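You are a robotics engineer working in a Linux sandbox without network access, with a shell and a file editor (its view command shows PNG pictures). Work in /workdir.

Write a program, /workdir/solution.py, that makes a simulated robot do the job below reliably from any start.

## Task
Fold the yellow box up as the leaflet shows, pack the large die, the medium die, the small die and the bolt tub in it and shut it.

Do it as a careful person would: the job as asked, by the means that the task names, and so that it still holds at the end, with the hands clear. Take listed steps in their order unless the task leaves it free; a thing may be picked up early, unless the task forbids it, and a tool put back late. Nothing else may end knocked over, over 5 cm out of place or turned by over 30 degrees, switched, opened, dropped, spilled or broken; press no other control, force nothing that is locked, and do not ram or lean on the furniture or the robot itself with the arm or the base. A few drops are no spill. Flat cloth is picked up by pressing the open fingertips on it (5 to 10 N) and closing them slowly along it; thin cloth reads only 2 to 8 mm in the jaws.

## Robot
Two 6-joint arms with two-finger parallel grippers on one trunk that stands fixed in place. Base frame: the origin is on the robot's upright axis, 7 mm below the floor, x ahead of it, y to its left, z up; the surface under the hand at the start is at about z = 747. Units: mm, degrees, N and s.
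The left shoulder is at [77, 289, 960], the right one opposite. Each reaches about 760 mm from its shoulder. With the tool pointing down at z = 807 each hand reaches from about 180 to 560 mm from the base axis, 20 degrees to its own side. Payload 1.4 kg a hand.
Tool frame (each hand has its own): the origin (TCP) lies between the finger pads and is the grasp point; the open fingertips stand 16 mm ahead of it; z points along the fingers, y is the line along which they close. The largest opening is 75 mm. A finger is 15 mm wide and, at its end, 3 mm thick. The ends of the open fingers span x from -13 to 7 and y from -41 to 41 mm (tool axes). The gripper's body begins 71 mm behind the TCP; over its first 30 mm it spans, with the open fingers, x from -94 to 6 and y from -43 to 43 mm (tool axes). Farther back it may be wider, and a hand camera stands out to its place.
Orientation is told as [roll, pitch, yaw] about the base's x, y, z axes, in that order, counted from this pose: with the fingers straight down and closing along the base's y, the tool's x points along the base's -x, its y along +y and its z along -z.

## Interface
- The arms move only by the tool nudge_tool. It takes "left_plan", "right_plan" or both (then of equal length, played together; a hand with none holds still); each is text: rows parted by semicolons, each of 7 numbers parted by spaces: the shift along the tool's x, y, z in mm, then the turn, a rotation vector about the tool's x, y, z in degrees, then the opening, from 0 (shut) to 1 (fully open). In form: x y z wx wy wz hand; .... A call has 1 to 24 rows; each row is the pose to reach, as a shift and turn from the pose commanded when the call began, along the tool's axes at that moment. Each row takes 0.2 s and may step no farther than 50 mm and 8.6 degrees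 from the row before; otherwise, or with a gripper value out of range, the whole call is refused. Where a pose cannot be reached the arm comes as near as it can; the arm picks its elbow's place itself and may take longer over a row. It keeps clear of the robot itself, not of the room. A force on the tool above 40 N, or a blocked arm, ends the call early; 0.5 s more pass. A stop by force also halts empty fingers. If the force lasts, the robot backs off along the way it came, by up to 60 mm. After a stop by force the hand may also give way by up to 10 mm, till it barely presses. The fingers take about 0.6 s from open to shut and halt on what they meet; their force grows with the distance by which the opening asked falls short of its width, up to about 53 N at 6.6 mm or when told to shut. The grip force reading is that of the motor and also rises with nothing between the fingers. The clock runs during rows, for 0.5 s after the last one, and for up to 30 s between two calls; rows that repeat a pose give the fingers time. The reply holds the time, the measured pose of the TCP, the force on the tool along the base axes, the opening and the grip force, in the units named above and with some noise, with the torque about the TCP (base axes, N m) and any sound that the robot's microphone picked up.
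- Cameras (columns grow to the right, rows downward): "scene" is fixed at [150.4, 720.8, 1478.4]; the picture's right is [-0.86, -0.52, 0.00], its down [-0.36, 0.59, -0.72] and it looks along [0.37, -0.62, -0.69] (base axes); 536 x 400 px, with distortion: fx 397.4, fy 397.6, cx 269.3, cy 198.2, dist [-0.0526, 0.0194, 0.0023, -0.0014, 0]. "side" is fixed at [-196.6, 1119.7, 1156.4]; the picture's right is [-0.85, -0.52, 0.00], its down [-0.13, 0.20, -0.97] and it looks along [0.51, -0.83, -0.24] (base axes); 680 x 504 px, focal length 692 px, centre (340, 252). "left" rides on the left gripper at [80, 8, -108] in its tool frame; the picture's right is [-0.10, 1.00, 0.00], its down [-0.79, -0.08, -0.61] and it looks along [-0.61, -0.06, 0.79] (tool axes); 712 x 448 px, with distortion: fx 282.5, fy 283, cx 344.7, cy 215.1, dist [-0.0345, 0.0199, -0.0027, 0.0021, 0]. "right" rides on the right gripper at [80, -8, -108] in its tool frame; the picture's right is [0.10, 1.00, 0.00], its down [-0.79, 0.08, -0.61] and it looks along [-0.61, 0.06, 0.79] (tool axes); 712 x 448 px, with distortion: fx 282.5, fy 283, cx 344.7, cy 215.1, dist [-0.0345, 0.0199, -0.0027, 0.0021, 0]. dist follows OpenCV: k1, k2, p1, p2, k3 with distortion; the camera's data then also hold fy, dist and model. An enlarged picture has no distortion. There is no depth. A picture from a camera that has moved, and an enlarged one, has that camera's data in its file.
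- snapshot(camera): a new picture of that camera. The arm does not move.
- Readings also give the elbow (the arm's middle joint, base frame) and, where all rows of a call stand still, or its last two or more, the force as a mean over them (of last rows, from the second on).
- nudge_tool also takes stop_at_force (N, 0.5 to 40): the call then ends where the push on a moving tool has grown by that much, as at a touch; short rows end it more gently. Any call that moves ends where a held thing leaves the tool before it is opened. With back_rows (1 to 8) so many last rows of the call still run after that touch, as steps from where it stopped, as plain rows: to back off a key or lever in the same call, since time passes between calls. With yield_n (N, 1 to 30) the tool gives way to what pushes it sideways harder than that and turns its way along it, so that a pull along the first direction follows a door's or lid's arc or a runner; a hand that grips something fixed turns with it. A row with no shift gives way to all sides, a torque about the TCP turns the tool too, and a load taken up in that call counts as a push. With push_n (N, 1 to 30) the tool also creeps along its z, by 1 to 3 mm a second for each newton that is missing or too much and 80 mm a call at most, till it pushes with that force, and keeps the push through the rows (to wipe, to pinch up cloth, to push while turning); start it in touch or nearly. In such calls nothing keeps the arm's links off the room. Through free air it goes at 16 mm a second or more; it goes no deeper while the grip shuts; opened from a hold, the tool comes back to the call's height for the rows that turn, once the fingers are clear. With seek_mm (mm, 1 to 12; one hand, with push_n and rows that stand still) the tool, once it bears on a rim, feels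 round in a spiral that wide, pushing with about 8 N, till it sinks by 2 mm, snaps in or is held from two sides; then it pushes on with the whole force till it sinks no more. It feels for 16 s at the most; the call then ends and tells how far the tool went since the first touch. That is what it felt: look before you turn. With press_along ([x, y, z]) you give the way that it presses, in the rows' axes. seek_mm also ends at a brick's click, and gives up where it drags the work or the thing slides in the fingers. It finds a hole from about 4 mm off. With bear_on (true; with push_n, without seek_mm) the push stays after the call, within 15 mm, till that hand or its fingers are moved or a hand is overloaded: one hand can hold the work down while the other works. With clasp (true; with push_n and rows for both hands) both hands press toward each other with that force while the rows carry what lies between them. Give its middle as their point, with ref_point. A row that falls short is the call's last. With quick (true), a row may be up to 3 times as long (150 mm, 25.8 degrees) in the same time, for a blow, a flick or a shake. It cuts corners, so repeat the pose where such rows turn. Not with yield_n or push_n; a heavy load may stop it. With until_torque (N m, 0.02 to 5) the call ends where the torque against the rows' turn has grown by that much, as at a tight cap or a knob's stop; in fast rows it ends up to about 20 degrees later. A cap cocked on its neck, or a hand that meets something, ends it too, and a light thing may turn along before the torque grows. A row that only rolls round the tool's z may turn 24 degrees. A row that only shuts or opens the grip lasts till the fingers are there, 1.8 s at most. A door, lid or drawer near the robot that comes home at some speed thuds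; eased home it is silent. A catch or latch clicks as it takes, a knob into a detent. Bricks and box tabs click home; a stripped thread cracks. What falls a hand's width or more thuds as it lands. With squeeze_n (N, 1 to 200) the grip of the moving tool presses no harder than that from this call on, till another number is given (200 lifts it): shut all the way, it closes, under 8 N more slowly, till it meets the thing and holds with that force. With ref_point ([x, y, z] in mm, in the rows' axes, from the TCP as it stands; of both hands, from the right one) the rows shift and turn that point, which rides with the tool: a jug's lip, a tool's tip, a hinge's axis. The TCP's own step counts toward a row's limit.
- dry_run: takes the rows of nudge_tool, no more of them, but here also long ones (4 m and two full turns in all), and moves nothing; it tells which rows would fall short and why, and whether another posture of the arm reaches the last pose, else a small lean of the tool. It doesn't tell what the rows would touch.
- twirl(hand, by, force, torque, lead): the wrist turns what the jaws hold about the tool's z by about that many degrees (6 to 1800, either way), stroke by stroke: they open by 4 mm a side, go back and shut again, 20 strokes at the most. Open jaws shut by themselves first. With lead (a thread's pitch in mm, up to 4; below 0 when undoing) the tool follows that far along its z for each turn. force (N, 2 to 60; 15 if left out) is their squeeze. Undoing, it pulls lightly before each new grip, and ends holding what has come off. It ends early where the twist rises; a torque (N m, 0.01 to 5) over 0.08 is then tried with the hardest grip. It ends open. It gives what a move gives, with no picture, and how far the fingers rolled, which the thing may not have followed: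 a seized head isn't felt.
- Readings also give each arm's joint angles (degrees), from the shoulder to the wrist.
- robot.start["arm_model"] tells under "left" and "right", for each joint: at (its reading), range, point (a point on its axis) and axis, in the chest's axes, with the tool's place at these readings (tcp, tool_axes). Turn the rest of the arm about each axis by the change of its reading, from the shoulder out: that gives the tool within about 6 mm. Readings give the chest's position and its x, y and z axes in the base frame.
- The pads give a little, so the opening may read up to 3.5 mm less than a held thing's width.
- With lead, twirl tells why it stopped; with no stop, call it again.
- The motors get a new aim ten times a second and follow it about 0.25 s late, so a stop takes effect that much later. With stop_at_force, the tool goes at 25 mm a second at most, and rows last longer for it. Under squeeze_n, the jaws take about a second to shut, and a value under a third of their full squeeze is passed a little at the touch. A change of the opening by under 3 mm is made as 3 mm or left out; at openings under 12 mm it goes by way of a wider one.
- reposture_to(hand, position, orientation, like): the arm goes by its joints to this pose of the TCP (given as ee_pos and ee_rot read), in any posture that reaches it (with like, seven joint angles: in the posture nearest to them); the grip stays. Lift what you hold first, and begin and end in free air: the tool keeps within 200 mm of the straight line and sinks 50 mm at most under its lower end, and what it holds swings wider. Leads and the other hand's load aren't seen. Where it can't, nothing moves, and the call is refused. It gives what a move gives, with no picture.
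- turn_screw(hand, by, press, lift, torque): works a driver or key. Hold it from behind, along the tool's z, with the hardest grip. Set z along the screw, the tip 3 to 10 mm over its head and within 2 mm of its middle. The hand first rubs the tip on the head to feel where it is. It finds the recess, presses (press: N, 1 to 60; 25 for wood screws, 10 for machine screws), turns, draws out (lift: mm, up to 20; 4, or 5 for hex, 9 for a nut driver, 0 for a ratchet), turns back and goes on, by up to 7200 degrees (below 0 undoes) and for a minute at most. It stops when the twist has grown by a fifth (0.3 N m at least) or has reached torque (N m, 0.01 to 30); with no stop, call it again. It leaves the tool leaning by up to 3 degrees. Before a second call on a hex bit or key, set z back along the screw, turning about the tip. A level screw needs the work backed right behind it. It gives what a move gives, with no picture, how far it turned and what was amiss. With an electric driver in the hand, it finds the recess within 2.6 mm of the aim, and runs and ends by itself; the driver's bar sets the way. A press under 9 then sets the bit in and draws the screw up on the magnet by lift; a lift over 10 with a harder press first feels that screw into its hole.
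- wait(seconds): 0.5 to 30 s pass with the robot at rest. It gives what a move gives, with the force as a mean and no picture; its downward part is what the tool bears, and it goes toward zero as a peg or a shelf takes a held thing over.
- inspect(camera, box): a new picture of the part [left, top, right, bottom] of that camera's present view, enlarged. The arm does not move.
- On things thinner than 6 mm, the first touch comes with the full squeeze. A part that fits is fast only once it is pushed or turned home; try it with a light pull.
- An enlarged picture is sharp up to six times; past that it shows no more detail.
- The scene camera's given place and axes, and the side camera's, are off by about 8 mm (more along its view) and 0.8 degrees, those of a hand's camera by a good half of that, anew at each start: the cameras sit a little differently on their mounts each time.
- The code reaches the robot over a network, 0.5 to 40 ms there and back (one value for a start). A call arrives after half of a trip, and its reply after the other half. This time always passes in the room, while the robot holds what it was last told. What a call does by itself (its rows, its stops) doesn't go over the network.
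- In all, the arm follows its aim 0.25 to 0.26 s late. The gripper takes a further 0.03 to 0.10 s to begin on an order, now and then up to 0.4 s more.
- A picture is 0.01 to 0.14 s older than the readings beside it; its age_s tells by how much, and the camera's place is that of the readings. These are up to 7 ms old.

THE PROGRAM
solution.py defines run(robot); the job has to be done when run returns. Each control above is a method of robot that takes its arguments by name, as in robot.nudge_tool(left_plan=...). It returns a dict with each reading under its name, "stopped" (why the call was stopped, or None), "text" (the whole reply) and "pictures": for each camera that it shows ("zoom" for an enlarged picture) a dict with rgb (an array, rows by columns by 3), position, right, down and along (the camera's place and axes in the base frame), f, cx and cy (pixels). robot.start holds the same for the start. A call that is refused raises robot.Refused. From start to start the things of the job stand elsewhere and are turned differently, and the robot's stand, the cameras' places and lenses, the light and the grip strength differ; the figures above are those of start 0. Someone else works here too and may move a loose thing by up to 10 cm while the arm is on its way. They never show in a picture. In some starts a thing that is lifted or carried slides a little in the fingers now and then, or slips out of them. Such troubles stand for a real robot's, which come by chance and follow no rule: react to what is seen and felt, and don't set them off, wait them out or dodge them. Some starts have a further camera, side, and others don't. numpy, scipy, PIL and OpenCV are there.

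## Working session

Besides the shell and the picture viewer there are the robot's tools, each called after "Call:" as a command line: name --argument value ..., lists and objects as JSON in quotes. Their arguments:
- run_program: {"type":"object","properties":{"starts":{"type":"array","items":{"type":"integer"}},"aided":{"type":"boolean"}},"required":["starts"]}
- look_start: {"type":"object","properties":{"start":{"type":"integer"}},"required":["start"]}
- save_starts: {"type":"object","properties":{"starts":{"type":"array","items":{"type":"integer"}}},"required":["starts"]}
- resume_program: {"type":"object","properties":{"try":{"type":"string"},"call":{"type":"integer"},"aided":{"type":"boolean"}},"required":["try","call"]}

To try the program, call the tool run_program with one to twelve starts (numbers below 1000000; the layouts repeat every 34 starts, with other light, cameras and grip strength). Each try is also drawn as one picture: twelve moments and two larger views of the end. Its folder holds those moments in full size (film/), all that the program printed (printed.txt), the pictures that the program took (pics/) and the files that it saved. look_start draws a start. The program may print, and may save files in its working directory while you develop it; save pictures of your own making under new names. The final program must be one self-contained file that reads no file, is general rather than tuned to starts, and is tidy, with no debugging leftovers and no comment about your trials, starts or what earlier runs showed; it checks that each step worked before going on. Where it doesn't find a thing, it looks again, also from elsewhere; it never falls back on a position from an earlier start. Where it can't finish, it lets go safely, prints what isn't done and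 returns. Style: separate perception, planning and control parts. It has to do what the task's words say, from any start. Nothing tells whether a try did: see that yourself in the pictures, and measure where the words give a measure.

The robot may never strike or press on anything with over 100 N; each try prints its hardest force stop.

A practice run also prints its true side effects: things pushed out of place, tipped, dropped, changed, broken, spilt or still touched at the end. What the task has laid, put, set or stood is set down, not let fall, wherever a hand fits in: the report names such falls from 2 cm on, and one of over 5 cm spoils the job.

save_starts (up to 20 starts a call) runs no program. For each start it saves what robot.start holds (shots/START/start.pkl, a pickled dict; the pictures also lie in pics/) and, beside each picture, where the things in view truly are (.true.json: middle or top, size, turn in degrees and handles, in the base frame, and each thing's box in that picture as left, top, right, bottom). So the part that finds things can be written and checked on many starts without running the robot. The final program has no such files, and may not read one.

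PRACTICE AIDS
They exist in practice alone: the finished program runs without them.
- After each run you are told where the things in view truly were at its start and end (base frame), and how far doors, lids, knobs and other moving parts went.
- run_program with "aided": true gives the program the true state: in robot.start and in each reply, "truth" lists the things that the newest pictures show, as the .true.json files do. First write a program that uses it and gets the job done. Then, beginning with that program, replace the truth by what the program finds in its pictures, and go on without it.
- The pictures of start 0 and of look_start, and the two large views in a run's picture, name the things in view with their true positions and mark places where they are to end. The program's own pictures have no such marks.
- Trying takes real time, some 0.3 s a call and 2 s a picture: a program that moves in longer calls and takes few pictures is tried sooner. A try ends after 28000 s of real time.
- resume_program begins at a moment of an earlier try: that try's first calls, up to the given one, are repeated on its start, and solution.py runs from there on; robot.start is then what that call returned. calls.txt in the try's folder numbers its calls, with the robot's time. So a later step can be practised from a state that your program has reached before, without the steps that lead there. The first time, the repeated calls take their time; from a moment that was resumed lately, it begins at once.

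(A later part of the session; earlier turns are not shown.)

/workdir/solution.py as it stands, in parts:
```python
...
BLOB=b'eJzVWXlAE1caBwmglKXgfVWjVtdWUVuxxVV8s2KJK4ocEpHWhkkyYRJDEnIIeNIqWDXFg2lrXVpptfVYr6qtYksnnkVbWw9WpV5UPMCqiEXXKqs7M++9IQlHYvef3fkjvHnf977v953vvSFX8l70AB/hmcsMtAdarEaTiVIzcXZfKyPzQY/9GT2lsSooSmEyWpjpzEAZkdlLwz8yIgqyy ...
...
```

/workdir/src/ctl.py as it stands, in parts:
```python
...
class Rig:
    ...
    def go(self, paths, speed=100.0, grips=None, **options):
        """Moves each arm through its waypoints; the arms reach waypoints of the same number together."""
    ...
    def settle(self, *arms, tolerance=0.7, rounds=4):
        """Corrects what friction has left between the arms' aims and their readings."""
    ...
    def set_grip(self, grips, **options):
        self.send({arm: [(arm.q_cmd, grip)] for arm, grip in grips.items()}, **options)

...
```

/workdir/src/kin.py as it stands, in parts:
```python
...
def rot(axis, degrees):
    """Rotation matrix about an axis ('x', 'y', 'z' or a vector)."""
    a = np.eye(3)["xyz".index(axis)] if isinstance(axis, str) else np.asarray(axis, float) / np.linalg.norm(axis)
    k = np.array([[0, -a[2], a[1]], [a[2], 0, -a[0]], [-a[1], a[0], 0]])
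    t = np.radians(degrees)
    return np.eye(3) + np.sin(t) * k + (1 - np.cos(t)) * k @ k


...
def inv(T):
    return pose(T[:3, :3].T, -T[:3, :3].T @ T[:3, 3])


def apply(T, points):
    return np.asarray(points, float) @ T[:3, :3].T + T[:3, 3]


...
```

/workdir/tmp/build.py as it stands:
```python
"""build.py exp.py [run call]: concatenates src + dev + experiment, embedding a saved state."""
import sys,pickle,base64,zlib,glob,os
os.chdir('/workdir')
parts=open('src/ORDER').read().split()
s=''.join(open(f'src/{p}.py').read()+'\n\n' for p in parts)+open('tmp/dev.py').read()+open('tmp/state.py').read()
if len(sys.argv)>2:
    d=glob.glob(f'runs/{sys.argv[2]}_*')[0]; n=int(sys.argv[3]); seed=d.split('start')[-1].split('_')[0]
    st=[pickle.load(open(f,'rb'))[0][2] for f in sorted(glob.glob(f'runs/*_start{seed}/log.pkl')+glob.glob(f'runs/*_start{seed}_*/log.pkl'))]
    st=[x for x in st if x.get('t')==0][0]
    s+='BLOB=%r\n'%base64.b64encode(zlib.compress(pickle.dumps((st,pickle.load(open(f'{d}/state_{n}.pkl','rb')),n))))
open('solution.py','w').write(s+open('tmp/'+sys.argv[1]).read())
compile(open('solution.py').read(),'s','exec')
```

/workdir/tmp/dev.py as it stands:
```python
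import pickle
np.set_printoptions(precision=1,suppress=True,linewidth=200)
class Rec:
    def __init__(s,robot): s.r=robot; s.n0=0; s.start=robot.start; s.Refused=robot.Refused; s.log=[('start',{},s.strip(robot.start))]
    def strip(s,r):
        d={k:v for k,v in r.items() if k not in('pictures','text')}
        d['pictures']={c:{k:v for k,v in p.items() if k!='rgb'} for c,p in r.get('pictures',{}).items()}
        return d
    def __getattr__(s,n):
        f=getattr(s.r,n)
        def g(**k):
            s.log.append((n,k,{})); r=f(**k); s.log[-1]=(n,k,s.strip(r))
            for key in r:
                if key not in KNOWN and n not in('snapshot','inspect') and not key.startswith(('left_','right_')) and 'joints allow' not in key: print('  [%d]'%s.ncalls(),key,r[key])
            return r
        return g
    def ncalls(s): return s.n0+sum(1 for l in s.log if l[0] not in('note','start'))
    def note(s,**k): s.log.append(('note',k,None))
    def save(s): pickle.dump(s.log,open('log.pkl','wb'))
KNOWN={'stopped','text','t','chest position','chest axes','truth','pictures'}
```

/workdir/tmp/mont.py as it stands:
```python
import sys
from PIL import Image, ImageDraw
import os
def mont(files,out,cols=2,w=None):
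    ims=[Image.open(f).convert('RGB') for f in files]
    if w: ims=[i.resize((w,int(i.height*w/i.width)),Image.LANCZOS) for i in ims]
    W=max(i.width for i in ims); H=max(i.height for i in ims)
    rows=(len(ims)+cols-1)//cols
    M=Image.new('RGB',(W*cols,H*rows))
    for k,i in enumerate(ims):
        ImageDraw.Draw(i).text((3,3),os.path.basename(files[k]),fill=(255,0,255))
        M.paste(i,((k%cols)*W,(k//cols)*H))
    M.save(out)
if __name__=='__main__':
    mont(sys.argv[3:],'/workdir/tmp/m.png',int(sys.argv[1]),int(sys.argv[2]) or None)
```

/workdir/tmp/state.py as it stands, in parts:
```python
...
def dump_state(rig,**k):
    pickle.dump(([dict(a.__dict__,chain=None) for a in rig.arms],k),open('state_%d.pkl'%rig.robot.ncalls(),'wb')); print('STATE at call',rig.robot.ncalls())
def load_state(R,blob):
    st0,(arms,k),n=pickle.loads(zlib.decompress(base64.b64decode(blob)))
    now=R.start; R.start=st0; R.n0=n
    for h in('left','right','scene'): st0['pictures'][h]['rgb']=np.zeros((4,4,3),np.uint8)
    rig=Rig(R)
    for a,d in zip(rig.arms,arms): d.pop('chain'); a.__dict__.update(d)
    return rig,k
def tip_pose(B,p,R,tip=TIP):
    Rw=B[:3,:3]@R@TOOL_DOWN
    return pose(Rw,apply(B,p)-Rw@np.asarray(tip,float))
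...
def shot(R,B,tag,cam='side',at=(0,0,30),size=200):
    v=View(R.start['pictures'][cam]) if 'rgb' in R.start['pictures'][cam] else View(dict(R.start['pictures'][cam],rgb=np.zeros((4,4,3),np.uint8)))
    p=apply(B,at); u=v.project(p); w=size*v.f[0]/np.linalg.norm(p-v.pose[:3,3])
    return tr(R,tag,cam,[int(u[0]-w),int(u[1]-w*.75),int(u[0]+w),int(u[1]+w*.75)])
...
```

Call:
resume_program --try "007_start10" --call 66 --aided true

```text
start 10: the program ran to its end; ended at 86 s after 20 calls; force stops 0; side effects: die box is still touched; picture: runs/010_start10/film.png
truly, at the start (base frame, mm): yellow box middle [433.0, 79.0, 733.0], turned 8.0 degrees; large die middle [606.0, -165.0, 748.0], turned -45.0 degrees; yellow box inside top [433.0, 81.0, 734.0], turned 8.0 degrees; medium die middle [403.0, -212.0, 746.0], turned 47.0 degrees; small die middle [490.0, -215.0, 745.0], turned 85.0 degrees; bolt tub middle [366.0, -135.0, 747.0], turned 47.0 degrees; yellow box left side middle [324.0, 64.0, 733.0], turned to 0.0 degrees (shut 90.0, open 0.0); yellow box left front ear middle [337.0, -32.0, 733.0], turned to -0.0 degrees (shut 90.0, open 0.0); yellow box left back ear middle [311.0, 159.0, 733.0], turned to 0.0 degrees (shut 90.0, open 0.0); yellow box front wall middle [446.0, -15.0, 733.0], turned to -0.0 degrees (shut 90.0, open 0.0); yellow box wall top middle [450.0, -43.0, 733.0], turned to -0.0 degrees (shut 90.0, open 0.0); yellow box back wall middle [420.0, 174.0, 733.0], turned to -0.0 degrees (shut 90.0, open 0.0); yellow box inner wall middle [454.0, -69.0, 733.0], turned to 0.0 degrees (shut 90.0, open 0.0); yellow box left lid wing middle [309.0, 253.0, 733.0], turned to 0.0 degrees (shut 90.0, open 0.0);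 yellow box lid middle [408.0, 264.0, 733.0], turned to -0.0 degrees (shut 90.0, open 0.0); yellow box right side middle [543.0, 94.0, 733.0], turned to 0.0 degrees (shut 90.0, open 0.0)
truly, at the end (base frame, mm): yellow box middle [433.0, 79.0, 733.0], turned 8.0 degrees; large die middle [606.0, -165.0, 748.0], turned -45.0 degrees; yellow box inside top [433.0, 81.0, 734.0], turned 8.0 degrees; medium die middle [403.0, -212.0, 746.0], turned 47.0 degrees; small die middle [490.0, -215.0, 745.0], turned 85.0 degrees; bolt tub middle [366.0, -135.0, 747.0], turned 47.0 degrees; yellow box left side middle [324.0, 64.0, 733.0], turned to 0.0 degrees (shut 90.0, open 0.0); yellow box left back ear middle [311.0, 159.0, 733.0], turned to 0.0 degrees (shut 90.0, open 0.0); yellow box left front ear middle [337.0, -32.0, 733.0], turned to 0.0 degrees (shut 90.0, open 0.0); yellow box back wall middle [420.0, 174.0, 733.0], turned to 0.0 degrees (shut 90.0, open 0.0); yellow box front wall middle [446.0, -15.0, 733.0], turned to 0.0 degrees (shut 90.0, open 0.0); yellow box wall top middle [450.0, -43.0, 733.0], turned to -0.0 degrees (shut 90.0, open 0.0); yellow box inner wall middle [453.0, -69.0, 733.0], turned to -0.0 degrees (shut 90.0, open 0.0); yellow box left lid wing middle [308.0, 253.0, 733.0], turned to 0.0 degrees (shut 90.0, open 0.0); yellow box lid middle [408.0, 264.0, 733.0], turned to -0.0 degrees (shut 90.0, open 0.0); yellow box right side middle [543.0, 94.0, 733.0], turned to -0.0 degrees (shut 90.0, open 0.0)
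truly, parts that move: yellow box left side turns from 90 (shut) to 0 (open) degrees: 0 at the start, 0 to 0 on the way, 0 at the end; yellow box left front ear turns from 90 (shut) to 0 (open) degrees: -0 at the start, -0 to -0 on the way, 0 at the end; yellow box left back ear turns from 90 (shut) to 0 (open) degrees: 0 at the start, 0 to 0 on the way, 0 at the end; yellow box front wall turns from 90 (shut) to 0 (open) degrees: -0 at the start, -0 to -0 on the way, 0 at the end; yellow box wall top turns from 90 (shut) to 0 (open) degrees: -0 at the start, -0 to -0 on the way, -0 at the end; yellow box back wall turns from 90 (shut) to 0 (open) degrees: -0 at the start, -0 to -0 on the way, 0 at the end; yellow box inner wall turns from 90 (shut) to 0 (open) degrees: 0 at the start, 0 to 0 on the way, -0 at the end; yellow box left lid wing turns from 90 (shut) to 0 (open) degrees: 0 at the start, 0 to 0 on the way, 0 at the end
down in [-68.8   7.    5.3] out [-140.5    6.1    1.2] 71.8 0.1  #74 [433.0, 79.0, 733.0] 8.0 0 {}
66 in [-74.2   7.2   4.2] out [-140.     6.3    1.2] 65.9 0.0  #76 [433.0, 79.0, 733.0] 8.0 0 {}
60 in [-78.4   7.4   3.4] out [-138.6    6.3    1. ] 60.3 2.5  #78 [433.0, 79.0, 733.0] 8.0 0 {}
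STATE at call 78
8 in [-78.4   7.2   3.9] out [-137.4    7.3   12.4] 59.6 0.1  #80 [433.0, 79.0, 733.0] 8.0 0 {}
18 in [-79.8   8.1   4.5] out [-133.1    8.2   22.4] 56.2 0.0  #82 [433.0, 79.0, 733.0] 8.0 0 {}
28 in [-79.8   8.    5.5] out [-129.     7.6   32.6] 56.2 0.0  #84 [433.0, 79.0, 733.0] 8.0 0 {}
STATE at call 84
open in [-79.1   7.9   6.6] out [-143.5    6.8   44.5] 74.7 0.1  #86 [433.0, 79.0, 733.0] 8.0 0 {}
```

```bash
cd /workdir; cat > tmp/last.sh <<'E'
#!/bin/bash
# montage of the zoom pictures of the newest run: last.sh cols width [sed range]
cd /workdir/runs/$(ls /workdir/runs | sort -n | tail -1)
python3 /workdir/tmp/mont.py $1 $2 $(ls pics/*zoom.png | sed -n "${3:-1,\$}p")
E
chmod +x tmp/last.sh; tmp/last.sh 3 500 '2,$'
```

```text
(no output)
```

View /workdir/tmp/m.png

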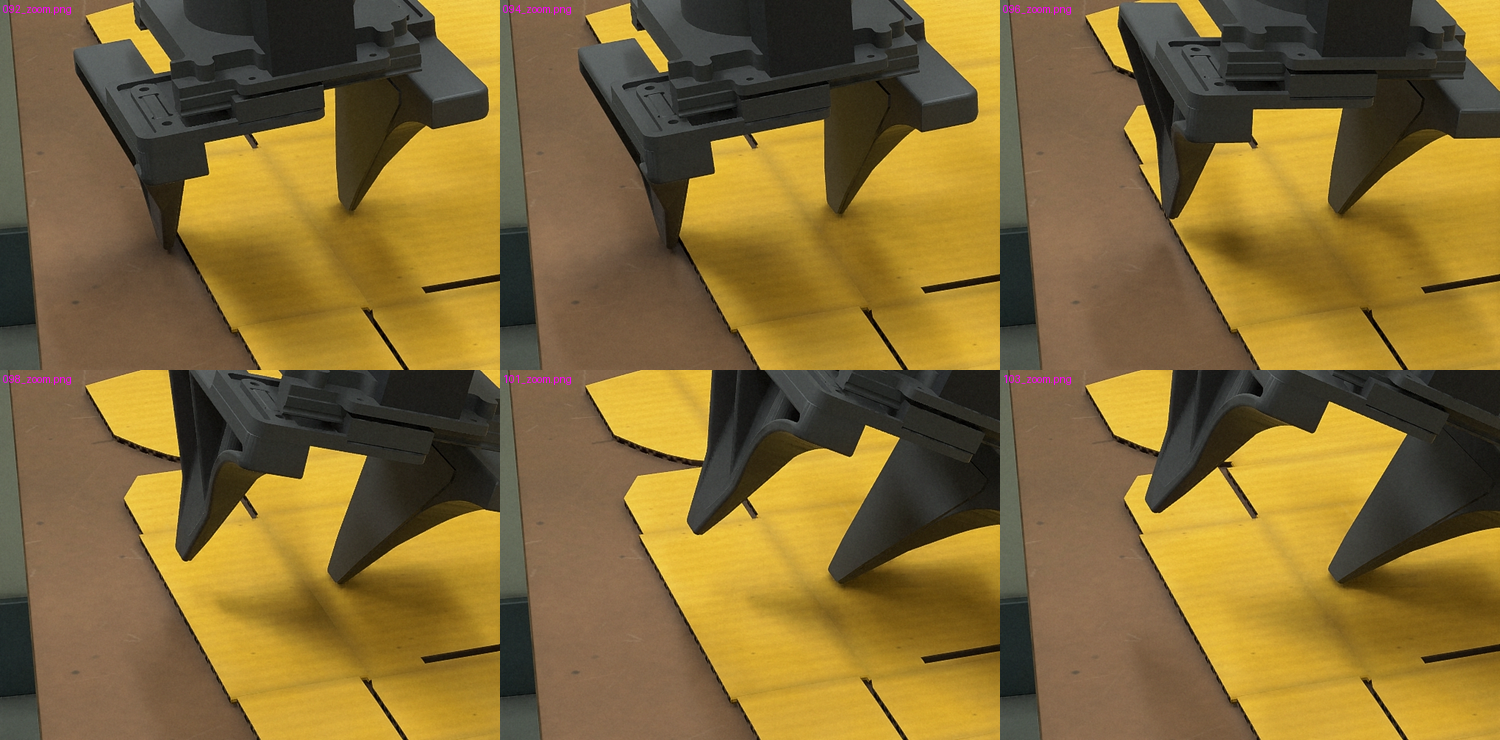

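```bash
cd /workdir; cat > tmp/e4.py <<'E'
def run(robot):
    R=Rec(robot)
    try:
        rig,k=load_state(R,BLOB); B=k['B']; L,Rr=rig.arms
        def P(x,z,roll,op): return tip_pose(B,(x,10,z),rot('y',roll)@rot('z',-90),(0,op/2,16))
        def wh(tag): 
            T=inv(B)@L.pose; print(tag,'in',apply(T,(0,L.opening/2,16)),'out',apply(T,(0,-L.opening/2,16)),L.opening,rig.reply['left_finger_force'],end=' '); shot(R,B,'',at=(-110,0,20),size=60)
        rig.go({L:P(-65,70,-2,72)},160,grips={L:72/75})
        rig.go({L:P(-65,12,-2,72)},80); rig.settle(L)
        rig.go({L:P(-65,-14,-2,72)},40); wh('down')
        rig.set_grip({L:67/75}); wh('66')
        rig.set_grip({L:62/75}); wh('60')
        dump_state(rig,B=B)
        x=-70
        rig.go({L:P(x,-14,4,62)},20,grips={L:59/75}); wh('4')
        rig.go({L:P(x-2,-14,12,59)},20); wh('12')
        rig.go({L:P(x-2,-14,20,56)},20,grips={L:56/75}); wh('20')
        rig.go({L:P(x-2,-14,28,56)},20); wh('28')
        dump_state(rig,B=B)
        rig.set_grip({L:1}); wh('open')
    finally: R.save()
E
python3 tmp/build.py e4.py 007 66
```

```text
(no output)
```

Call:
resume_program --try "007_start10" --call 66 --aided true

```text
start 10: the program ran to its end; ended at 89 s after 22 calls; force stops 0; side effects: die box is still touched; picture: runs/011_start10/film.png
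truly, at the start (base frame, mm): yellow box middle [433.0, 79.0, 733.0], turned 8.0 degrees; large die middle [606.0, -165.0, 748.0], turned -45.0 degrees; yellow box inside top [433.0, 81.0, 734.0], turned 8.0 degrees; medium die middle [403.0, -212.0, 746.0], turned 47.0 degrees; small die middle [490.0, -215.0, 745.0], turned 85.0 degrees; bolt tub middle [366.0, -135.0, 747.0], turned 47.0 degrees; yellow box left side middle [324.0, 64.0, 733.0], turned to 0.0 degrees (shut 90.0, open 0.0); yellow box left front ear middle [337.0, -32.0, 733.0], turned to -0.0 degrees (shut 90.0, open 0.0); yellow box left back ear middle [311.0, 159.0, 733.0], turned to 0.0 degrees (shut 90.0, open 0.0); yellow box front wall middle [446.0, -15.0, 733.0], turned to -0.0 degrees (shut 90.0, open 0.0); yellow box wall top middle [450.0, -43.0, 733.0], turned to -0.0 degrees (shut 90.0, open 0.0); yellow box back wall middle [420.0, 174.0, 733.0], turned to -0.0 degrees (shut 90.0, open 0.0); yellow box inner wall middle [454.0, -69.0, 733.0], turned to 0.0 degrees (shut 90.0, open 0.0); yellow box left lid wing middle [309.0, 253.0, 733.0], turned to 0.0 degrees (shut 90.0, open 0.0); yellow box lid middle [408.0, 264.0, 733.0], turned to -0.0 degrees (shut 90.0, open 0.0); yellow box right side middle [543.0, 94.0, 733.0], turned to 0.0 degrees (shut 90.0, open 0.0)
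truly, at the end (base frame, mm): yellow box middle [433.0, 79.0, 733.0], turned 8.0 degrees; large die middle [606.0, -165.0, 748.0], turned -45.0 degrees; yellow box inside top [433.0, 81.0, 734.0], turned 8.0 degrees; medium die middle [403.0, -212.0, 746.0], turned 47.0 degrees; small die middle [490.0, -215.0, 745.0], turned 85.0 degrees; bolt tub middle [366.0, -135.0, 747.0], turned 47.0 degrees; yellow box left side middle [324.0, 64.0, 733.0], turned to 0.0 degrees (shut 90.0, open 0.0); yellow box left back ear middle [311.0, 159.0, 733.0], turned to 0.1 degrees (shut 90.0, open 0.0); yellow box left front ear middle [337.0, -32.0, 733.0], turned to 0.1 degrees (shut 90.0, open 0.0); yellow box back wall middle [420.0, 174.0, 733.0], turned to 0.0 degrees (shut 90.0, open 0.0); yellow box front wall middle [446.0, -15.0, 733.0], turned to 0.0 degrees (shut 90.0, open 0.0); yellow box wall top middle [450.0, -43.0, 733.0], turned to -0.0 degrees (shut 90.0, open 0.0); yellow box inner wall middle [454.0, -69.0, 733.0], turned to -0.0 degrees (shut 90.0, open 0.0); yellow box left lid wing middle [309.0, 253.0, 733.0], turned to 0.0 degrees (shut 90.0, open 0.0); yellow box lid middle [408.0, 264.0, 733.0], turned to -0.0 degrees (shut 90.0, open 0.0); yellow box right side middle [543.0, 94.0, 733.0], turned to -0.0 degrees (shut 90.0, open 0.0)
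truly, parts that move: yellow box left side turns from 90 (shut) to 0 (open) degrees: 0 at the start, -0.1 to 0 on the way, 0 at the end; yellow box left front ear turns from 90 (shut) to 0 (open) degrees: -0 at the start, -0 to 0.1 on the way, 0.1 at the end; yellow box left back ear turns from 90 (shut) to 0 (open) degrees: 0 at the start, 0 to 0.1 on the way, 0.1 at the end; yellow box front wall turns from 90 (shut) to 0 (open) degrees: -0 at the start, -0 to -0 on the way, 0 at the end; yellow box wall top turns from 90 (shut) to 0 (open) degrees: -0 at the start, -0 to -0 on the way, -0 at the end; yellow box back wall turns from 90 (shut) to 0 (open) degrees: -0 at the start, -0 to -0 on the way, 0 at the end; yellow box inner wall turns from 90 (shut) to 0 (open) degrees: 0 at the start, 0 to 0 on the way, -0 at the end; yellow box left lid wing turns from 90 (shut) to 0 (open) degrees: 0 at the start, 0 to 0 on the way, 0 at the end
down in [-63.9   8.2   5.6] out [-135.6    7.3    2.9] 71.8 0.0  #74 [433.0, 79.0, 733.0] 8.0 0 {}
66 in [-68.8   8.3   4.8] out [-135.8    7.4    3. ] 67.0 0.1  #76 [433.0, 79.0, 733.0] 8.0 0 {}
60 in [-73.2   8.9   4.1] out [-135.     7.8    3. ] 61.8 0.0  #78 [433.0, 79.0, 733.0] 8.0 0 {}
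STATE at call 78
4 in [-76.1   8.5   3.4] out [-134.4    8.6    7.9] 58.5 0.0  #80 [433.0, 79.0, 733.0] 8.0 0 {}
12 in [-76.1   8.6   3.4] out [-133.2    8.6   16.2] 58.5 0.0  #82 [433.0, 79.0, 733.0] 8.0 0 {}
20 in [-77.2   8.7   4.5] out [-128.7    8.4   24. ] 55.1 0.0  #84 [433.0, 79.0, 733.0] 8.0 0 {}
28 in [-77.4   9.2   5.1] out [-125.5    8.7   32. ] 55.1 0.0  #86 [433.0, 79.0, 733.0] 8.0 0 {}
STATE at call 86
open in [-76.9   9.    6.6] out [-140.8    7.8   45.2] 74.7 0.2  #88 [433.0, 79.0, 733.0] 8.0 0 {}
```

```bash
cd /workdir; tmp/last.sh 3 500 '3,$'
```

```text
(no output)
```

View /workdir/tmp/m.png

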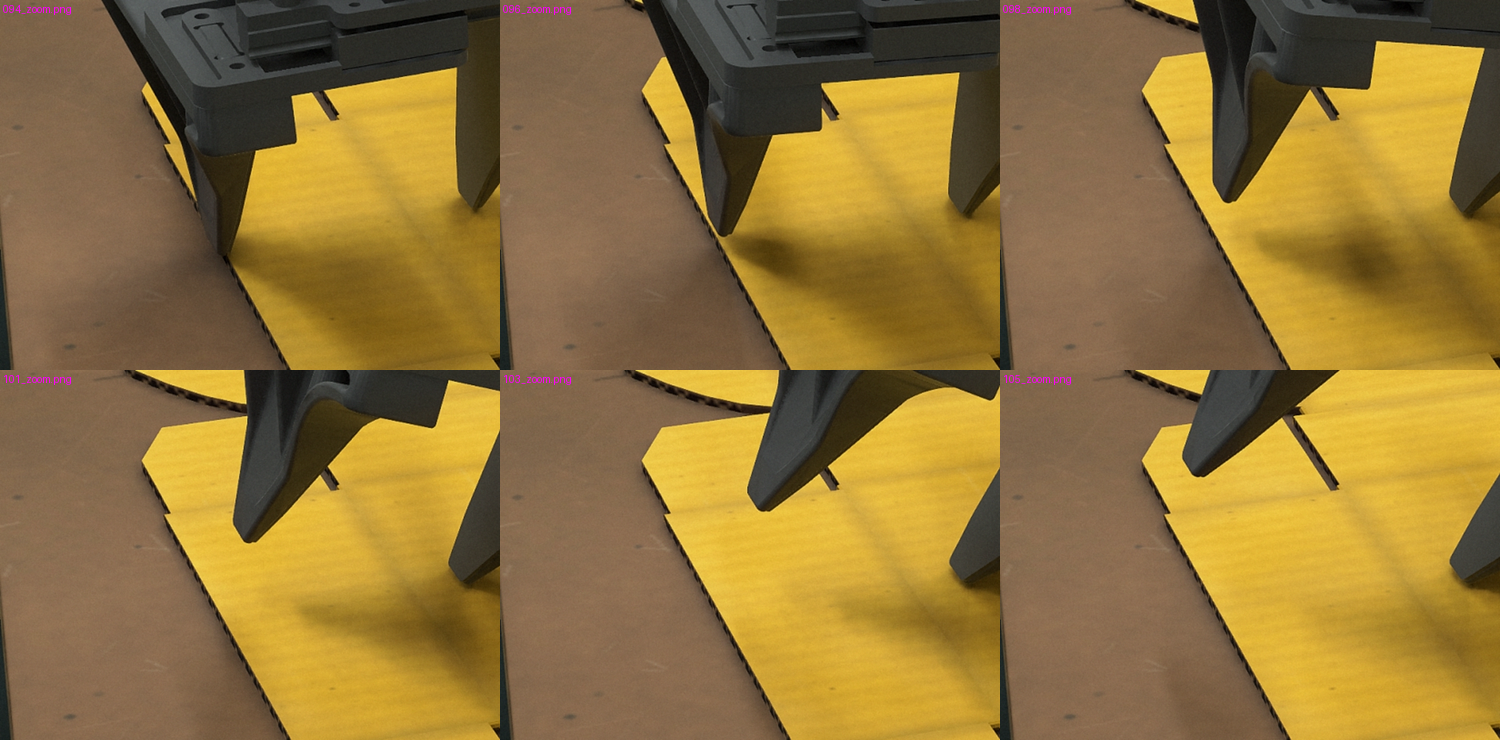

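```bash
cd /workdir; ls; ls runs; wc -l src/*.py tmp/*.py
```

```text
pics
runs
shots
solution.py
src
start0
tmp
003_start0
004_start0
005_start0
006_start10
007_start10
008_start10
009_start10
010_start10
011_start10
   66 src/blank.py
   44 src/calib.py
   53 src/cam.py
  153 src/ctl.py
  101 src/kin.py
  111 src/percept.py
   16 tmp/a1.py
   11 tmp/a2.py
   10 tmp/a3.py
   74 tmp/a4.py
   39 tmp/a5.py
   10 tmp/a6.py
   21 tmp/a7.py
   15 tmp/a8.py
   12 tmp/build.py
   20 tmp/dev.py
   34 tmp/e1.py
   19 tmp/e2.py
   27 tmp/e3.py
   21 tmp/e4.py
   12 tmp/lib.py
   15 tmp/mont.py
   25 tmp/state.py
    7 tmp/truth.py
  916 total
```

```bash
cd /workdir; cat src/kin.py src/cam.py src/blank.py
```

```text
import numpy as np
from scipy.spatial.transform import Rotation

TOOL_DOWN = np.diag([-1.0, 1.0, -1.0])
JOINTS = [0, 1, 3, 4, 5, 6]


def rot(axis, degrees):
    """Rotation matrix about an axis ('x', 'y', 'z' or a vector)."""
    a = np.eye(3)["xyz".index(axis)] if isinstance(axis, str) else np.asarray(axis, float) / np.linalg.norm(axis)
    k = np.array([[0, -a[2], a[1]], [a[2], 0, -a[0]], [-a[1], a[0], 0]])
    t = np.radians(degrees)
    return np.eye(3) + np.sin(t) * k + (1 - np.cos(t)) * k @ k


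def rotvec(R):
    return Rotation.from_matrix(R).as_rotvec()


def from_rotvec(v):
    return Rotation.from_rotvec(v).as_matrix()


def pose(R=np.eye(3), p=(0, 0, 0)):
    T = np.eye(4)
    T[:3, :3], T[:3, 3] = R, p
    return T


def inv(T):
    return pose(T[:3, :3].T, -T[:3, :3].T @ T[:3, 3])


def apply(T, points):
    return np.asarray(points, float) @ T[:3, :3].T + T[:3, 3]


def blend(A, B, s):
    R = A[:3, :3] @ from_rotvec(s * rotvec(A[:3, :3].T @ B[:3, :3]))
    return pose(R, (1 - s) * A[:3, 3] + s * B[:3, 3])


def gap(A, B):
    """Distance (mm) and angle (degrees) between two poses."""
    return np.linalg.norm(A[:3, 3] - B[:3, 3]), np.degrees(np.linalg.norm(rotvec(A[:3, :3].T @ B[:3, :3])))


def read_pose(reply, hand):
    R = Rotation.from_euler("xyz", reply[hand + "_ee_rot"], degrees=True).as_matrix() @ TOOL_DOWN
    return pose(R, reply[hand + "_ee_pos"])


class Chain:
    """Kinematics of one arm in the base frame; angles in degrees."""

    def __init__(self, start, hand):
        m = start["arm_model"][hand]
        chest = pose(np.array(start["chest axes"], float).T, start["chest position"])
        self.home = np.array(m["at"], float)[JOINTS]
        self.low, self.high = np.array(m["range"], float)[JOINTS].T
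        self.points = apply(chest, np.array(m["point"])[JOINTS])
        axes = np.array(m["axis"], float)[JOINTS] @ chest[:3, :3].T
        self.axes = axes / np.linalg.norm(axes, axis=1)[:, None]
        self.tool = chest @ pose(Rotation.from_matrix(np.array(m["tool_axes"]).T).as_matrix(), m["tcp"])
        self.cross = np.array([[[0, -a[2], a[1]], [a[2], 0, -a[0]], [-a[1], a[0], 0]] for a in self.axes])
        self.cross2 = self.cross @ self.cross

    def frames(self, q):
        t = np.radians(np.asarray(q) - self.home)[:, None, None]
        R = np.eye(3) + np.sin(t) * self.cross + (1 - np.cos(t)) * self.cross2
        steps = np.tile(np.eye(4), (6, 1, 1))
        steps[:, :3, :3] = R
        steps[:, :3, 3] = self.points - np.einsum("nij,nj->ni", R, self.points)
        for i in range(1, 6):
            steps[i] = steps[i - 1] @ steps[i]
        return steps

    def fk(self, q):
        return self.frames(q)[-1] @ self.tool

    def fk_jacobian(self, q):
        """Tool pose, and its change (mm, radians) per radian of each joint."""
        F = self.frames(q)
        T = F[-1] @ self.tool
        w = np.einsum("nij,nj->ni", F[:, :3, :3], self.axes)
        p = np.einsum("nij,nj->ni", F[:, :3, :3], self.points) + F[:, :3, 3]
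        return T, np.vstack([np.cross(w, T[:3, 3] - p).T, w.T])

    def ik(self, T, q, margin=0.0):
        """Joint angles for a tool pose, and how far (mm) they fall short of it."""
        q = np.array(q, float)
        weight = np.array([1, 1, 1, 200, 200, 200.0])
        for _ in range(25):
            A, J = self.fk_jacobian(q)
            e = np.r_[T[:3, 3] - A[:3, 3], rotvec(T[:3, :3] @ A[:3, :3].T)] * weight
            if np.linalg.norm(e) < 0.02:
                break
            J = J * weight[:, None]
            step = np.degrees(np.linalg.solve(J.T @ J + 30 * np.eye(6), J.T @ e))
            q = np.clip(q + step * min(1, 25 / np.abs(step).max()), self.low + margin, self.high - margin)
        return q, np.linalg.norm(e)
import cv2


class View:
    """One picture with its lens and the camera's pose (x right, y down, z along)."""

    def __init__(self, picture):
        self.rgb = np.ascontiguousarray(picture["rgb"])
        self.height, self.width = self.rgb.shape[:2]
        self.f = np.array([picture["f"], picture.get("fy", picture["f"])], float)
        self.centre = np.array([picture["cx"], picture["cy"]], float) - 0.5
        self.dist = np.array(picture.get("dist", np.zeros(5)), float)
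        axes = np.array([picture["right"], picture["down"], picture["along"]], float).T
        self.pose = pose(Rotation.from_matrix(axes).as_matrix(), picture["position"])

    def distort(self, xy):
        k1, k2, p1, p2, k3 = self.dist
        x, y = xy[..., 0], xy[..., 1]
        r2 = np.minimum(x * x + y * y, 4.0)
        k = 1 + r2 * (k1 + r2 * (k2 + r2 * k3))
        return np.stack([x * k + 2 * p1 * x * y + p2 * (r2 + 2 * x * x),
                         y * k + p1 * (r2 + 2 * y * y) + 2 * p2 * x * y], -1)

    def project(self, points, at=None):
        """Pixels of base-frame points; far outside the picture for those behind the camera."""
        p = apply(inv(self.pose if at is None else at), points)
        z = p[..., 2:]
        return np.where(z > 5, self.distort(p[..., :2] / np.maximum(z, 5)) * self.f + self.centre, -1e4)

    def rays(self, pixels):
        seen = (np.asarray(pixels, float) - self.centre) / self.f
        xy = seen.copy()
        for _ in range(12):
            xy += seen - self.distort(xy)
        d = np.concatenate([xy, np.ones_like(xy[..., :1])], -1) @ self.pose[:3, :3].T
        return d / np.linalg.norm(d, axis=-1, keepdims=True)

    def on_level(self, pixels, z):
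        d = self.rays(pixels)
        return self.pose[:3, 3] + d * ((z - self.pose[2, 3]) / np.minimum(d[..., 2:], -1e-3))

    def inside(self, pixels, margin=0):
        return ((pixels >= margin) & (pixels <= np.array([self.width, self.height]) - 1 - margin)).all(-1)


def sample(image, pixels):
    """Bilinear values of an image at an array of pixels."""
    p = np.asarray(pixels, np.float32).reshape(-1, 2)
    pad = -len(p) % 1000
    p = np.concatenate([p, np.zeros((pad, 2), np.float32)]).reshape(-1, 1000, 2)
    out = cv2.remap(image, p, None, cv2.INTER_LINEAR, borderMode=cv2.BORDER_REPLICATE)
    out = out.reshape((-1,) + image.shape[2:])
    return out[:len(out) - pad].reshape(np.shape(pixels)[:-1] + image.shape[2:])
CARD = 3.0


def mirrored(half):
    return half + [(-x, y) for x, y in reversed(half)]


def blank_panels():
    """name -> (parent, point on the crease, axis that folds it up, outline), all in the flat blank."""
    panels = {
        "floor": (None, (0, 0), (1, 0), mirrored([(86.5, -71.5), (86.5, 71.5)])),
        "front": ("floor", (0, -71.5), (-1, 0), mirrored([(88, -119.6), (88, -71.5)])),
        "top": ("front", (0, -119.6), (-1, 0), mirrored([(84, -126.4), (84, -119.6)])),
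        "inner": ("top", (0, -126.4), (-1, 0), mirrored([(29.5, -172.7), (32, -175.6), (62.5, -175.6), (65, -172.7),
                                                          (81.1, -172.7), (84, -126.4)])),
        "back": ("floor", (0, 71.5), (1, 0), mirrored([(86.5, 71.5), (86.5, 119.6)])),
        "lid": ("back", (0, 119.6), (1, 0), mirrored([(82.8, 119.6), (82.8, 252.7)])),
        "flap": ("lid", (0, 252.7), (1, 0), mirrored([(77.7, 252.7), (65.6, 292.7)])),
    }
    one_side = {
        "side": ("floor", (86.5, 0), (0, -1), [(86.5, -68.1), (134.7, -68.1), (134.7, 68.1), (86.5, 68.1)]),
        "front_ear": ("side", (0, -68.1), (-1, 0), [(89.5, -128.3), (122.8, -128.3), (132.8, -108.2), (132.8, -68.1),
                                                    (89.5, -68.1)]),
        "back_ear": ("side", (0, 68.1), (1, 0), [(89.5, 68.1), (132.8, 68.1), (132.8, 103.9), (122.7, 123.9),
                                                 (89.5, 123.9)]),
        "wing": ("lid", (82, 0), (0, -1), [(82, 125.5), (90.1, 127.7), (99.2, 133.8), (110.2, 147.3), (122.1, 169.7),
                                           (122.1, 230.8), (82, 246.4)]),
    }
    for label, s in (("near_", -1), ("far_", 1)):
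        for name, (parent, (x, y), (ax, ay), outline) in one_side.items():
            panels[label + name] = (label + parent if parent == "side" else parent, (s * x, y), (ax, s * ay),
                                    [(s * a, b) for a, b in outline][::s])
    return panels


PANELS = blank_panels()
SLOTS = [[(a, -67.3), (a, -62.8), (b, -62.8), (b, -67.3)] for a, b in ((29, 66), (-66, -29))]


def panel_poses(folds):
    """For each panel, what carries its points from the flat blank to where they are at these fold angles."""
    poses = {}
    for name, (parent, point, axis, _) in PANELS.items():
        R, p = rot([*axis, 0], folds.get(name, 0.0)), np.array([*point, CARD / 2])
        poses[name] = (poses[parent] if parent else np.eye(4)) @ pose(R, p - R @ p)
    return poses


def cut_edges(step=3.0):
    """Points along the cut edges of the flat blank: their panel, place and outward normal."""
    outlines = {name: np.array(panel[3], np.float32) for name, panel in PANELS.items()}
    names, points, normals = [], [], []
    for name, outline in list(outlines.items()) + [("floor", np.array(s, np.float32)) for s in SLOTS]:
        for a, b in zip(outline, np.roll(outline, -1, 0)):
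            length = np.linalg.norm(b - a)
            d = (b - a) / length
            n = np.array([d[1], -d[0]])
            for t in np.arange(2, length - 1.9, step) if length > 7 else []:
                p = a + d * t
                beyond = tuple(float(v) for v in p + 0.7 * n)
                if all(cv2.pointPolygonTest(o, beyond, False) < 0 for o in outlines.values()):
                    names.append(name), points.append([*p, CARD]), normals.append([*n, 0])
    return np.array(names), np.array(points), np.array(normals)


EDGE_PANEL, EDGE_POINT, EDGE_NORMAL = cut_edges()
```

```bash
cd /workdir; cat src/ctl.py src/calib.py
```

```text
FRICTION_LAG = np.array([0.4, 1.4, 1.0, 1.6, 1.2, 1.3])
TIP = np.array([0.0, 0.0, 16.0])


class Unreachable(Exception):
    pass


class Arm:
    """One arm: its calibration, where it is, and where it has been told to be."""

    def __init__(self, start, hand):
        self.hand = hand
        self.chain = Chain(start, hand)
        self.chain.low[2] = 21.0
        self.offset = np.zeros(6)
        self.base, self.flange = np.eye(4), np.eye(4)
        self.mount = self.stated_mount = inv(read_pose(start, hand)) @ View(start["pictures"][hand]).pose
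        self.lag, self.bias, self.lead = FRICTION_LAG.copy(), np.zeros(6), np.zeros(6)
        self.grip = 1.0
        self.read(start)
        self.q_aim, self.q_cmd = self.q.copy(), None

    def read(self, reply):
        self.q, _ = self.chain.ik(read_pose(reply, self.hand), np.array(reply[self.hand + "_joint angles"])[JOINTS], -5)
        self.opening = reply[self.hand + "_opening"]

    def pose_at(self, q):
        return self.base @ self.chain.fk(q + self.offset) @ self.flange

    @property
    def pose(self):
        return self.pose_at(self.q)

    @property
    def aim(self):
        return self.pose_at(self.q_aim)

    def solve(self, T, q=None, margin=2.5):
        """Motor angles for a true tool pose, and by how much they miss it."""
        q = self.q_aim if q is None else q
        low, high = self.chain.low + margin, self.chain.high - margin
        angles, _ = self.chain.ik(inv(self.base) @ T @ inv(self.flange), q + self.offset, -5)
        angles = np.clip(angles - self.offset, low, high)
        distance, angle = gap(self.pose_at(angles), T)
        return angles, distance + 3 * angle

    def command(self, q):
        """The motor command that, friction allowed for, takes the arm on to q."""
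        self.lead = np.clip(self.lead + (q - self.q_aim) / 0.15, -1, 1)
        self.q_aim = q
        return np.clip(q + self.bias + self.lag * self.lead, self.chain.low + 0.3, self.chain.high - 0.3)


class Rig:
    """Both arms, moved together along paths of true tool poses."""

    def __init__(self, robot):
        self.robot = robot
        self.left, self.right = self.arms = Arm(robot.start, "left"), Arm(robot.start, "right")
        self.sounds = []

    def take(self, reply):
        for arm in self.arms:
            arm.read(reply)
        self.reply = reply
        return reply

    def anchor(self, arm, q=None):
        """Commands an absolute pose, so that the command is known exactly."""
        q = arm.q if q is None else q
        T = arm.chain.fk(q)
        angles = Rotation.from_matrix(T[:3, :3] @ TOOL_DOWN).as_euler("xyz", degrees=True)
        self.take(self.robot.reposture_to(hand=arm.hand, position=[float(v) for v in T[:3, 3]],
                                          orientation=[float(v) for v in angles]))
        arm.q_cmd, arm.q_aim, arm.lead = q.copy(), arm.q.copy(), np.zeros(6)

    def send(self, rows, **options):
        """Plays rows of (motor command, opening) for each arm."""
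        count = len(next(iter(rows.values())))
        for first in range(0, count, 24):
            plans = {}
            for arm, steps in rows.items():
                origin, text = inv(arm.chain.fk(arm.q_cmd)), []
                for q, grip in steps[first:first + 24]:
                    D = origin @ arm.chain.fk(q)
                    text.append(" ".join("%.3f" % v for v in [*D[:3, 3], *np.degrees(rotvec(D[:3, :3])), grip]))
                    arm.q_cmd, arm.grip = q, grip
                plans[arm.hand + "_plan"] = ";".join(text)
            reply = self.take(self.robot.nudge_tool(**plans, **options))
            short = [k + ": " + str(v) for k, v in reply.items() if "out of reach" in k]
            if reply["stopped"] or short:
                raise Unreachable(str(reply["stopped"]) + str(short))
        return True

    def go(self, paths, speed=100.0, grips=None, **options):
        """Moves each arm through its waypoints; the arms reach waypoints of the same number together."""
        paths = {arm: [path] if isinstance(path, np.ndarray) else list(path) for arm, path in paths.items()}
        grips = {arm: (grips or {}).get(arm, arm.grip) for arm in paths}
        targets = {arm: [] for arm in paths}
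        last = {arm: (arm.aim, arm.q_aim) for arm in paths}
        for k in range(max(map(len, paths.values()))):
            goals = {arm: path[min(k, len(path) - 1)] for arm, path in paths.items()}
            gaps = [gap(last[arm][0], goal) for arm, goal in goals.items()]
            count = int(np.ceil(max(max(d / min(0.2 * speed, 32), a / min(0.06 * speed, 4.5), 0.1) for d, a in gaps)))
            for arm, goal in goals.items():
                T, q = last[arm]
                for i in range(1, count + 1):
                    q, miss = arm.solve(blend(T, goal, i / count), q)
                    if miss > 6:
                        raise Unreachable(f"{arm.hand} hand misses {goal[:3, 3].round()} by {miss:.0f} at {q.round()}")
                    targets[arm].append(q)
                last[arm] = (goal, q)
        return self.play(targets, grips, **options)

    def play(self, targets, grips, **options):
        rows = {arm: [] for arm in targets}
        previous = {arm: arm.q_cmd for arm in targets}
        for k in range(len(next(iter(targets.values())))):
            commands = {arm: arm.command(targets[arm][k]) for arm in targets}
            gaps = [gap(arm.chain.fk(previous[arm]), arm.chain.fk(q)) for arm, q in commands.items()]
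            parts = int(max(max(d / 45, a / 8) for d, a in gaps)) + 1
            for arm, q in commands.items():
                rows[arm] += [(previous[arm] + (q - previous[arm]) * i / parts, grips[arm]) for i in range(1, parts + 1)]
            previous = commands
        return self.send(rows, **options)

    def settle(self, *arms, tolerance=0.7, rounds=4):
        """Corrects what friction has left between the arms' aims and their readings."""
        for _ in range(rounds):
            rows = {}
            for arm in arms:
                distance, angle = gap(arm.pose, arm.aim)
                if distance > tolerance or angle > 0.6 * tolerance:
                    error = arm.q_aim - arm.q
                    lead = np.where(np.abs(error) > 0.12, np.sign(error), arm.lead)
                    step = np.where(np.abs(error) > 0.06, 0.85 * error, 0) + 0.8 * arm.lag * (lead - arm.lead)
                    arm.lead = lead
                    step /= max(1, gap(arm.chain.fk(arm.q_cmd), arm.chain.fk(arm.q_cmd + step))[1] / 8)
                    rows[arm] = [(np.clip(arm.q_cmd + step, arm.chain.low + 0.3, arm.chain.high - 0.3), arm.grip)]
            if not rows:
                return
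            self.send(rows)

    def set_grip(self, grips, **options):
        self.send({arm: [(arm.q_cmd, grip)] for arm, grip in grips.items()}, **options)

    def look(self, arm):
        """The hand camera's view, with the camera where the calibration puts it."""
        view = View(self.robot.snapshot(camera=arm.hand)["pictures"][arm.hand])
        arm.q, _ = arm.chain.ik(view.pose @ inv(arm.stated_mount), arm.q, -5)
        view.pose = arm.pose @ arm.mount
        return view
FINGERTIP_MARKS = np.array([[5.3, -38.7, 15.5], [5.3, 38.7, 15.5]])


def calibrate_mount(rig, arm):
    """Finds where the hand camera sits, from where it sees the open fingertips."""
    view = View(rig.robot.inspect(camera=arm.hand, box=[230, 140, 460, 285])["pictures"]["zoom"])
    tips = find_fingertips(view)
    if tips is None:
        return False
    marks = FINGERTIP_MARKS + np.outer([-1, 1], [0, (arm.opening - 75) / 2, 0])

    def residual(x):
        return (view.project(marks, pose(p=x) @ arm.mount) - tips).ravel()
    shift, _ = solve_robust(residual, np.zeros(3), 50.0, np.full(3, 0.1))
    print(arm.hand, "mount", shift.round(1), residual(shift).round(1))
    if np.abs(residual(shift)).max() > 5 or np.linalg.norm(shift) > 14:
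        return False
    arm.mount = pose(p=shift) @ arm.mount
    return True


def calibrate_arms(sightings, box):
    """Fits the arms' joint offsets and the box's pose to sightings (arm, motor angles, camera in the box frame)."""
    arms = list(dict.fromkeys(s[0] for s in sightings))
    spread = np.r_[[50, 50, 50, 10], np.tile([0.8, 1, 1, 2.5, 2.5, 2.5, 3, 3, 3, 0.4, 0.4, 0.4, 1.5, 1.5, 1.5], len(arms))]

    def unpack(x):
        B = level_pose(*(box[:3, 3] + x[:3]), yaw_of(box) + x[3])
        return B, {arm: (v[:6], pose(p=v[6:9]), nudged(v[9:])) for arm, v in zip(arms, x[4:].reshape(len(arms), -1))}

    def residual(x):
        B, models = unpack(x)
        out = []
        for arm, q, camera in sightings:
            offset, base, flange = models[arm]
            D = inv(B @ camera @ inv(arm.mount)) @ base @ arm.chain.fk(q + offset) @ flange
            out.append(np.r_[D[:3, 3] / 1.5, np.degrees(rotvec(D[:3, :3])) / 0.35])
        return np.concatenate(out)
    x, _ = solve_robust(residual, np.zeros(len(spread)), 100.0, 1 / spread, 2)
    x, _ = solve_robust(residual, x, 2.0, 1 / spread, 3)
    B, models = unpack(x)
    for arm in arms:
        arm.offset, arm.base, arm.flange = models[arm]
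    return B, residual(x).reshape(-1, 6)
```

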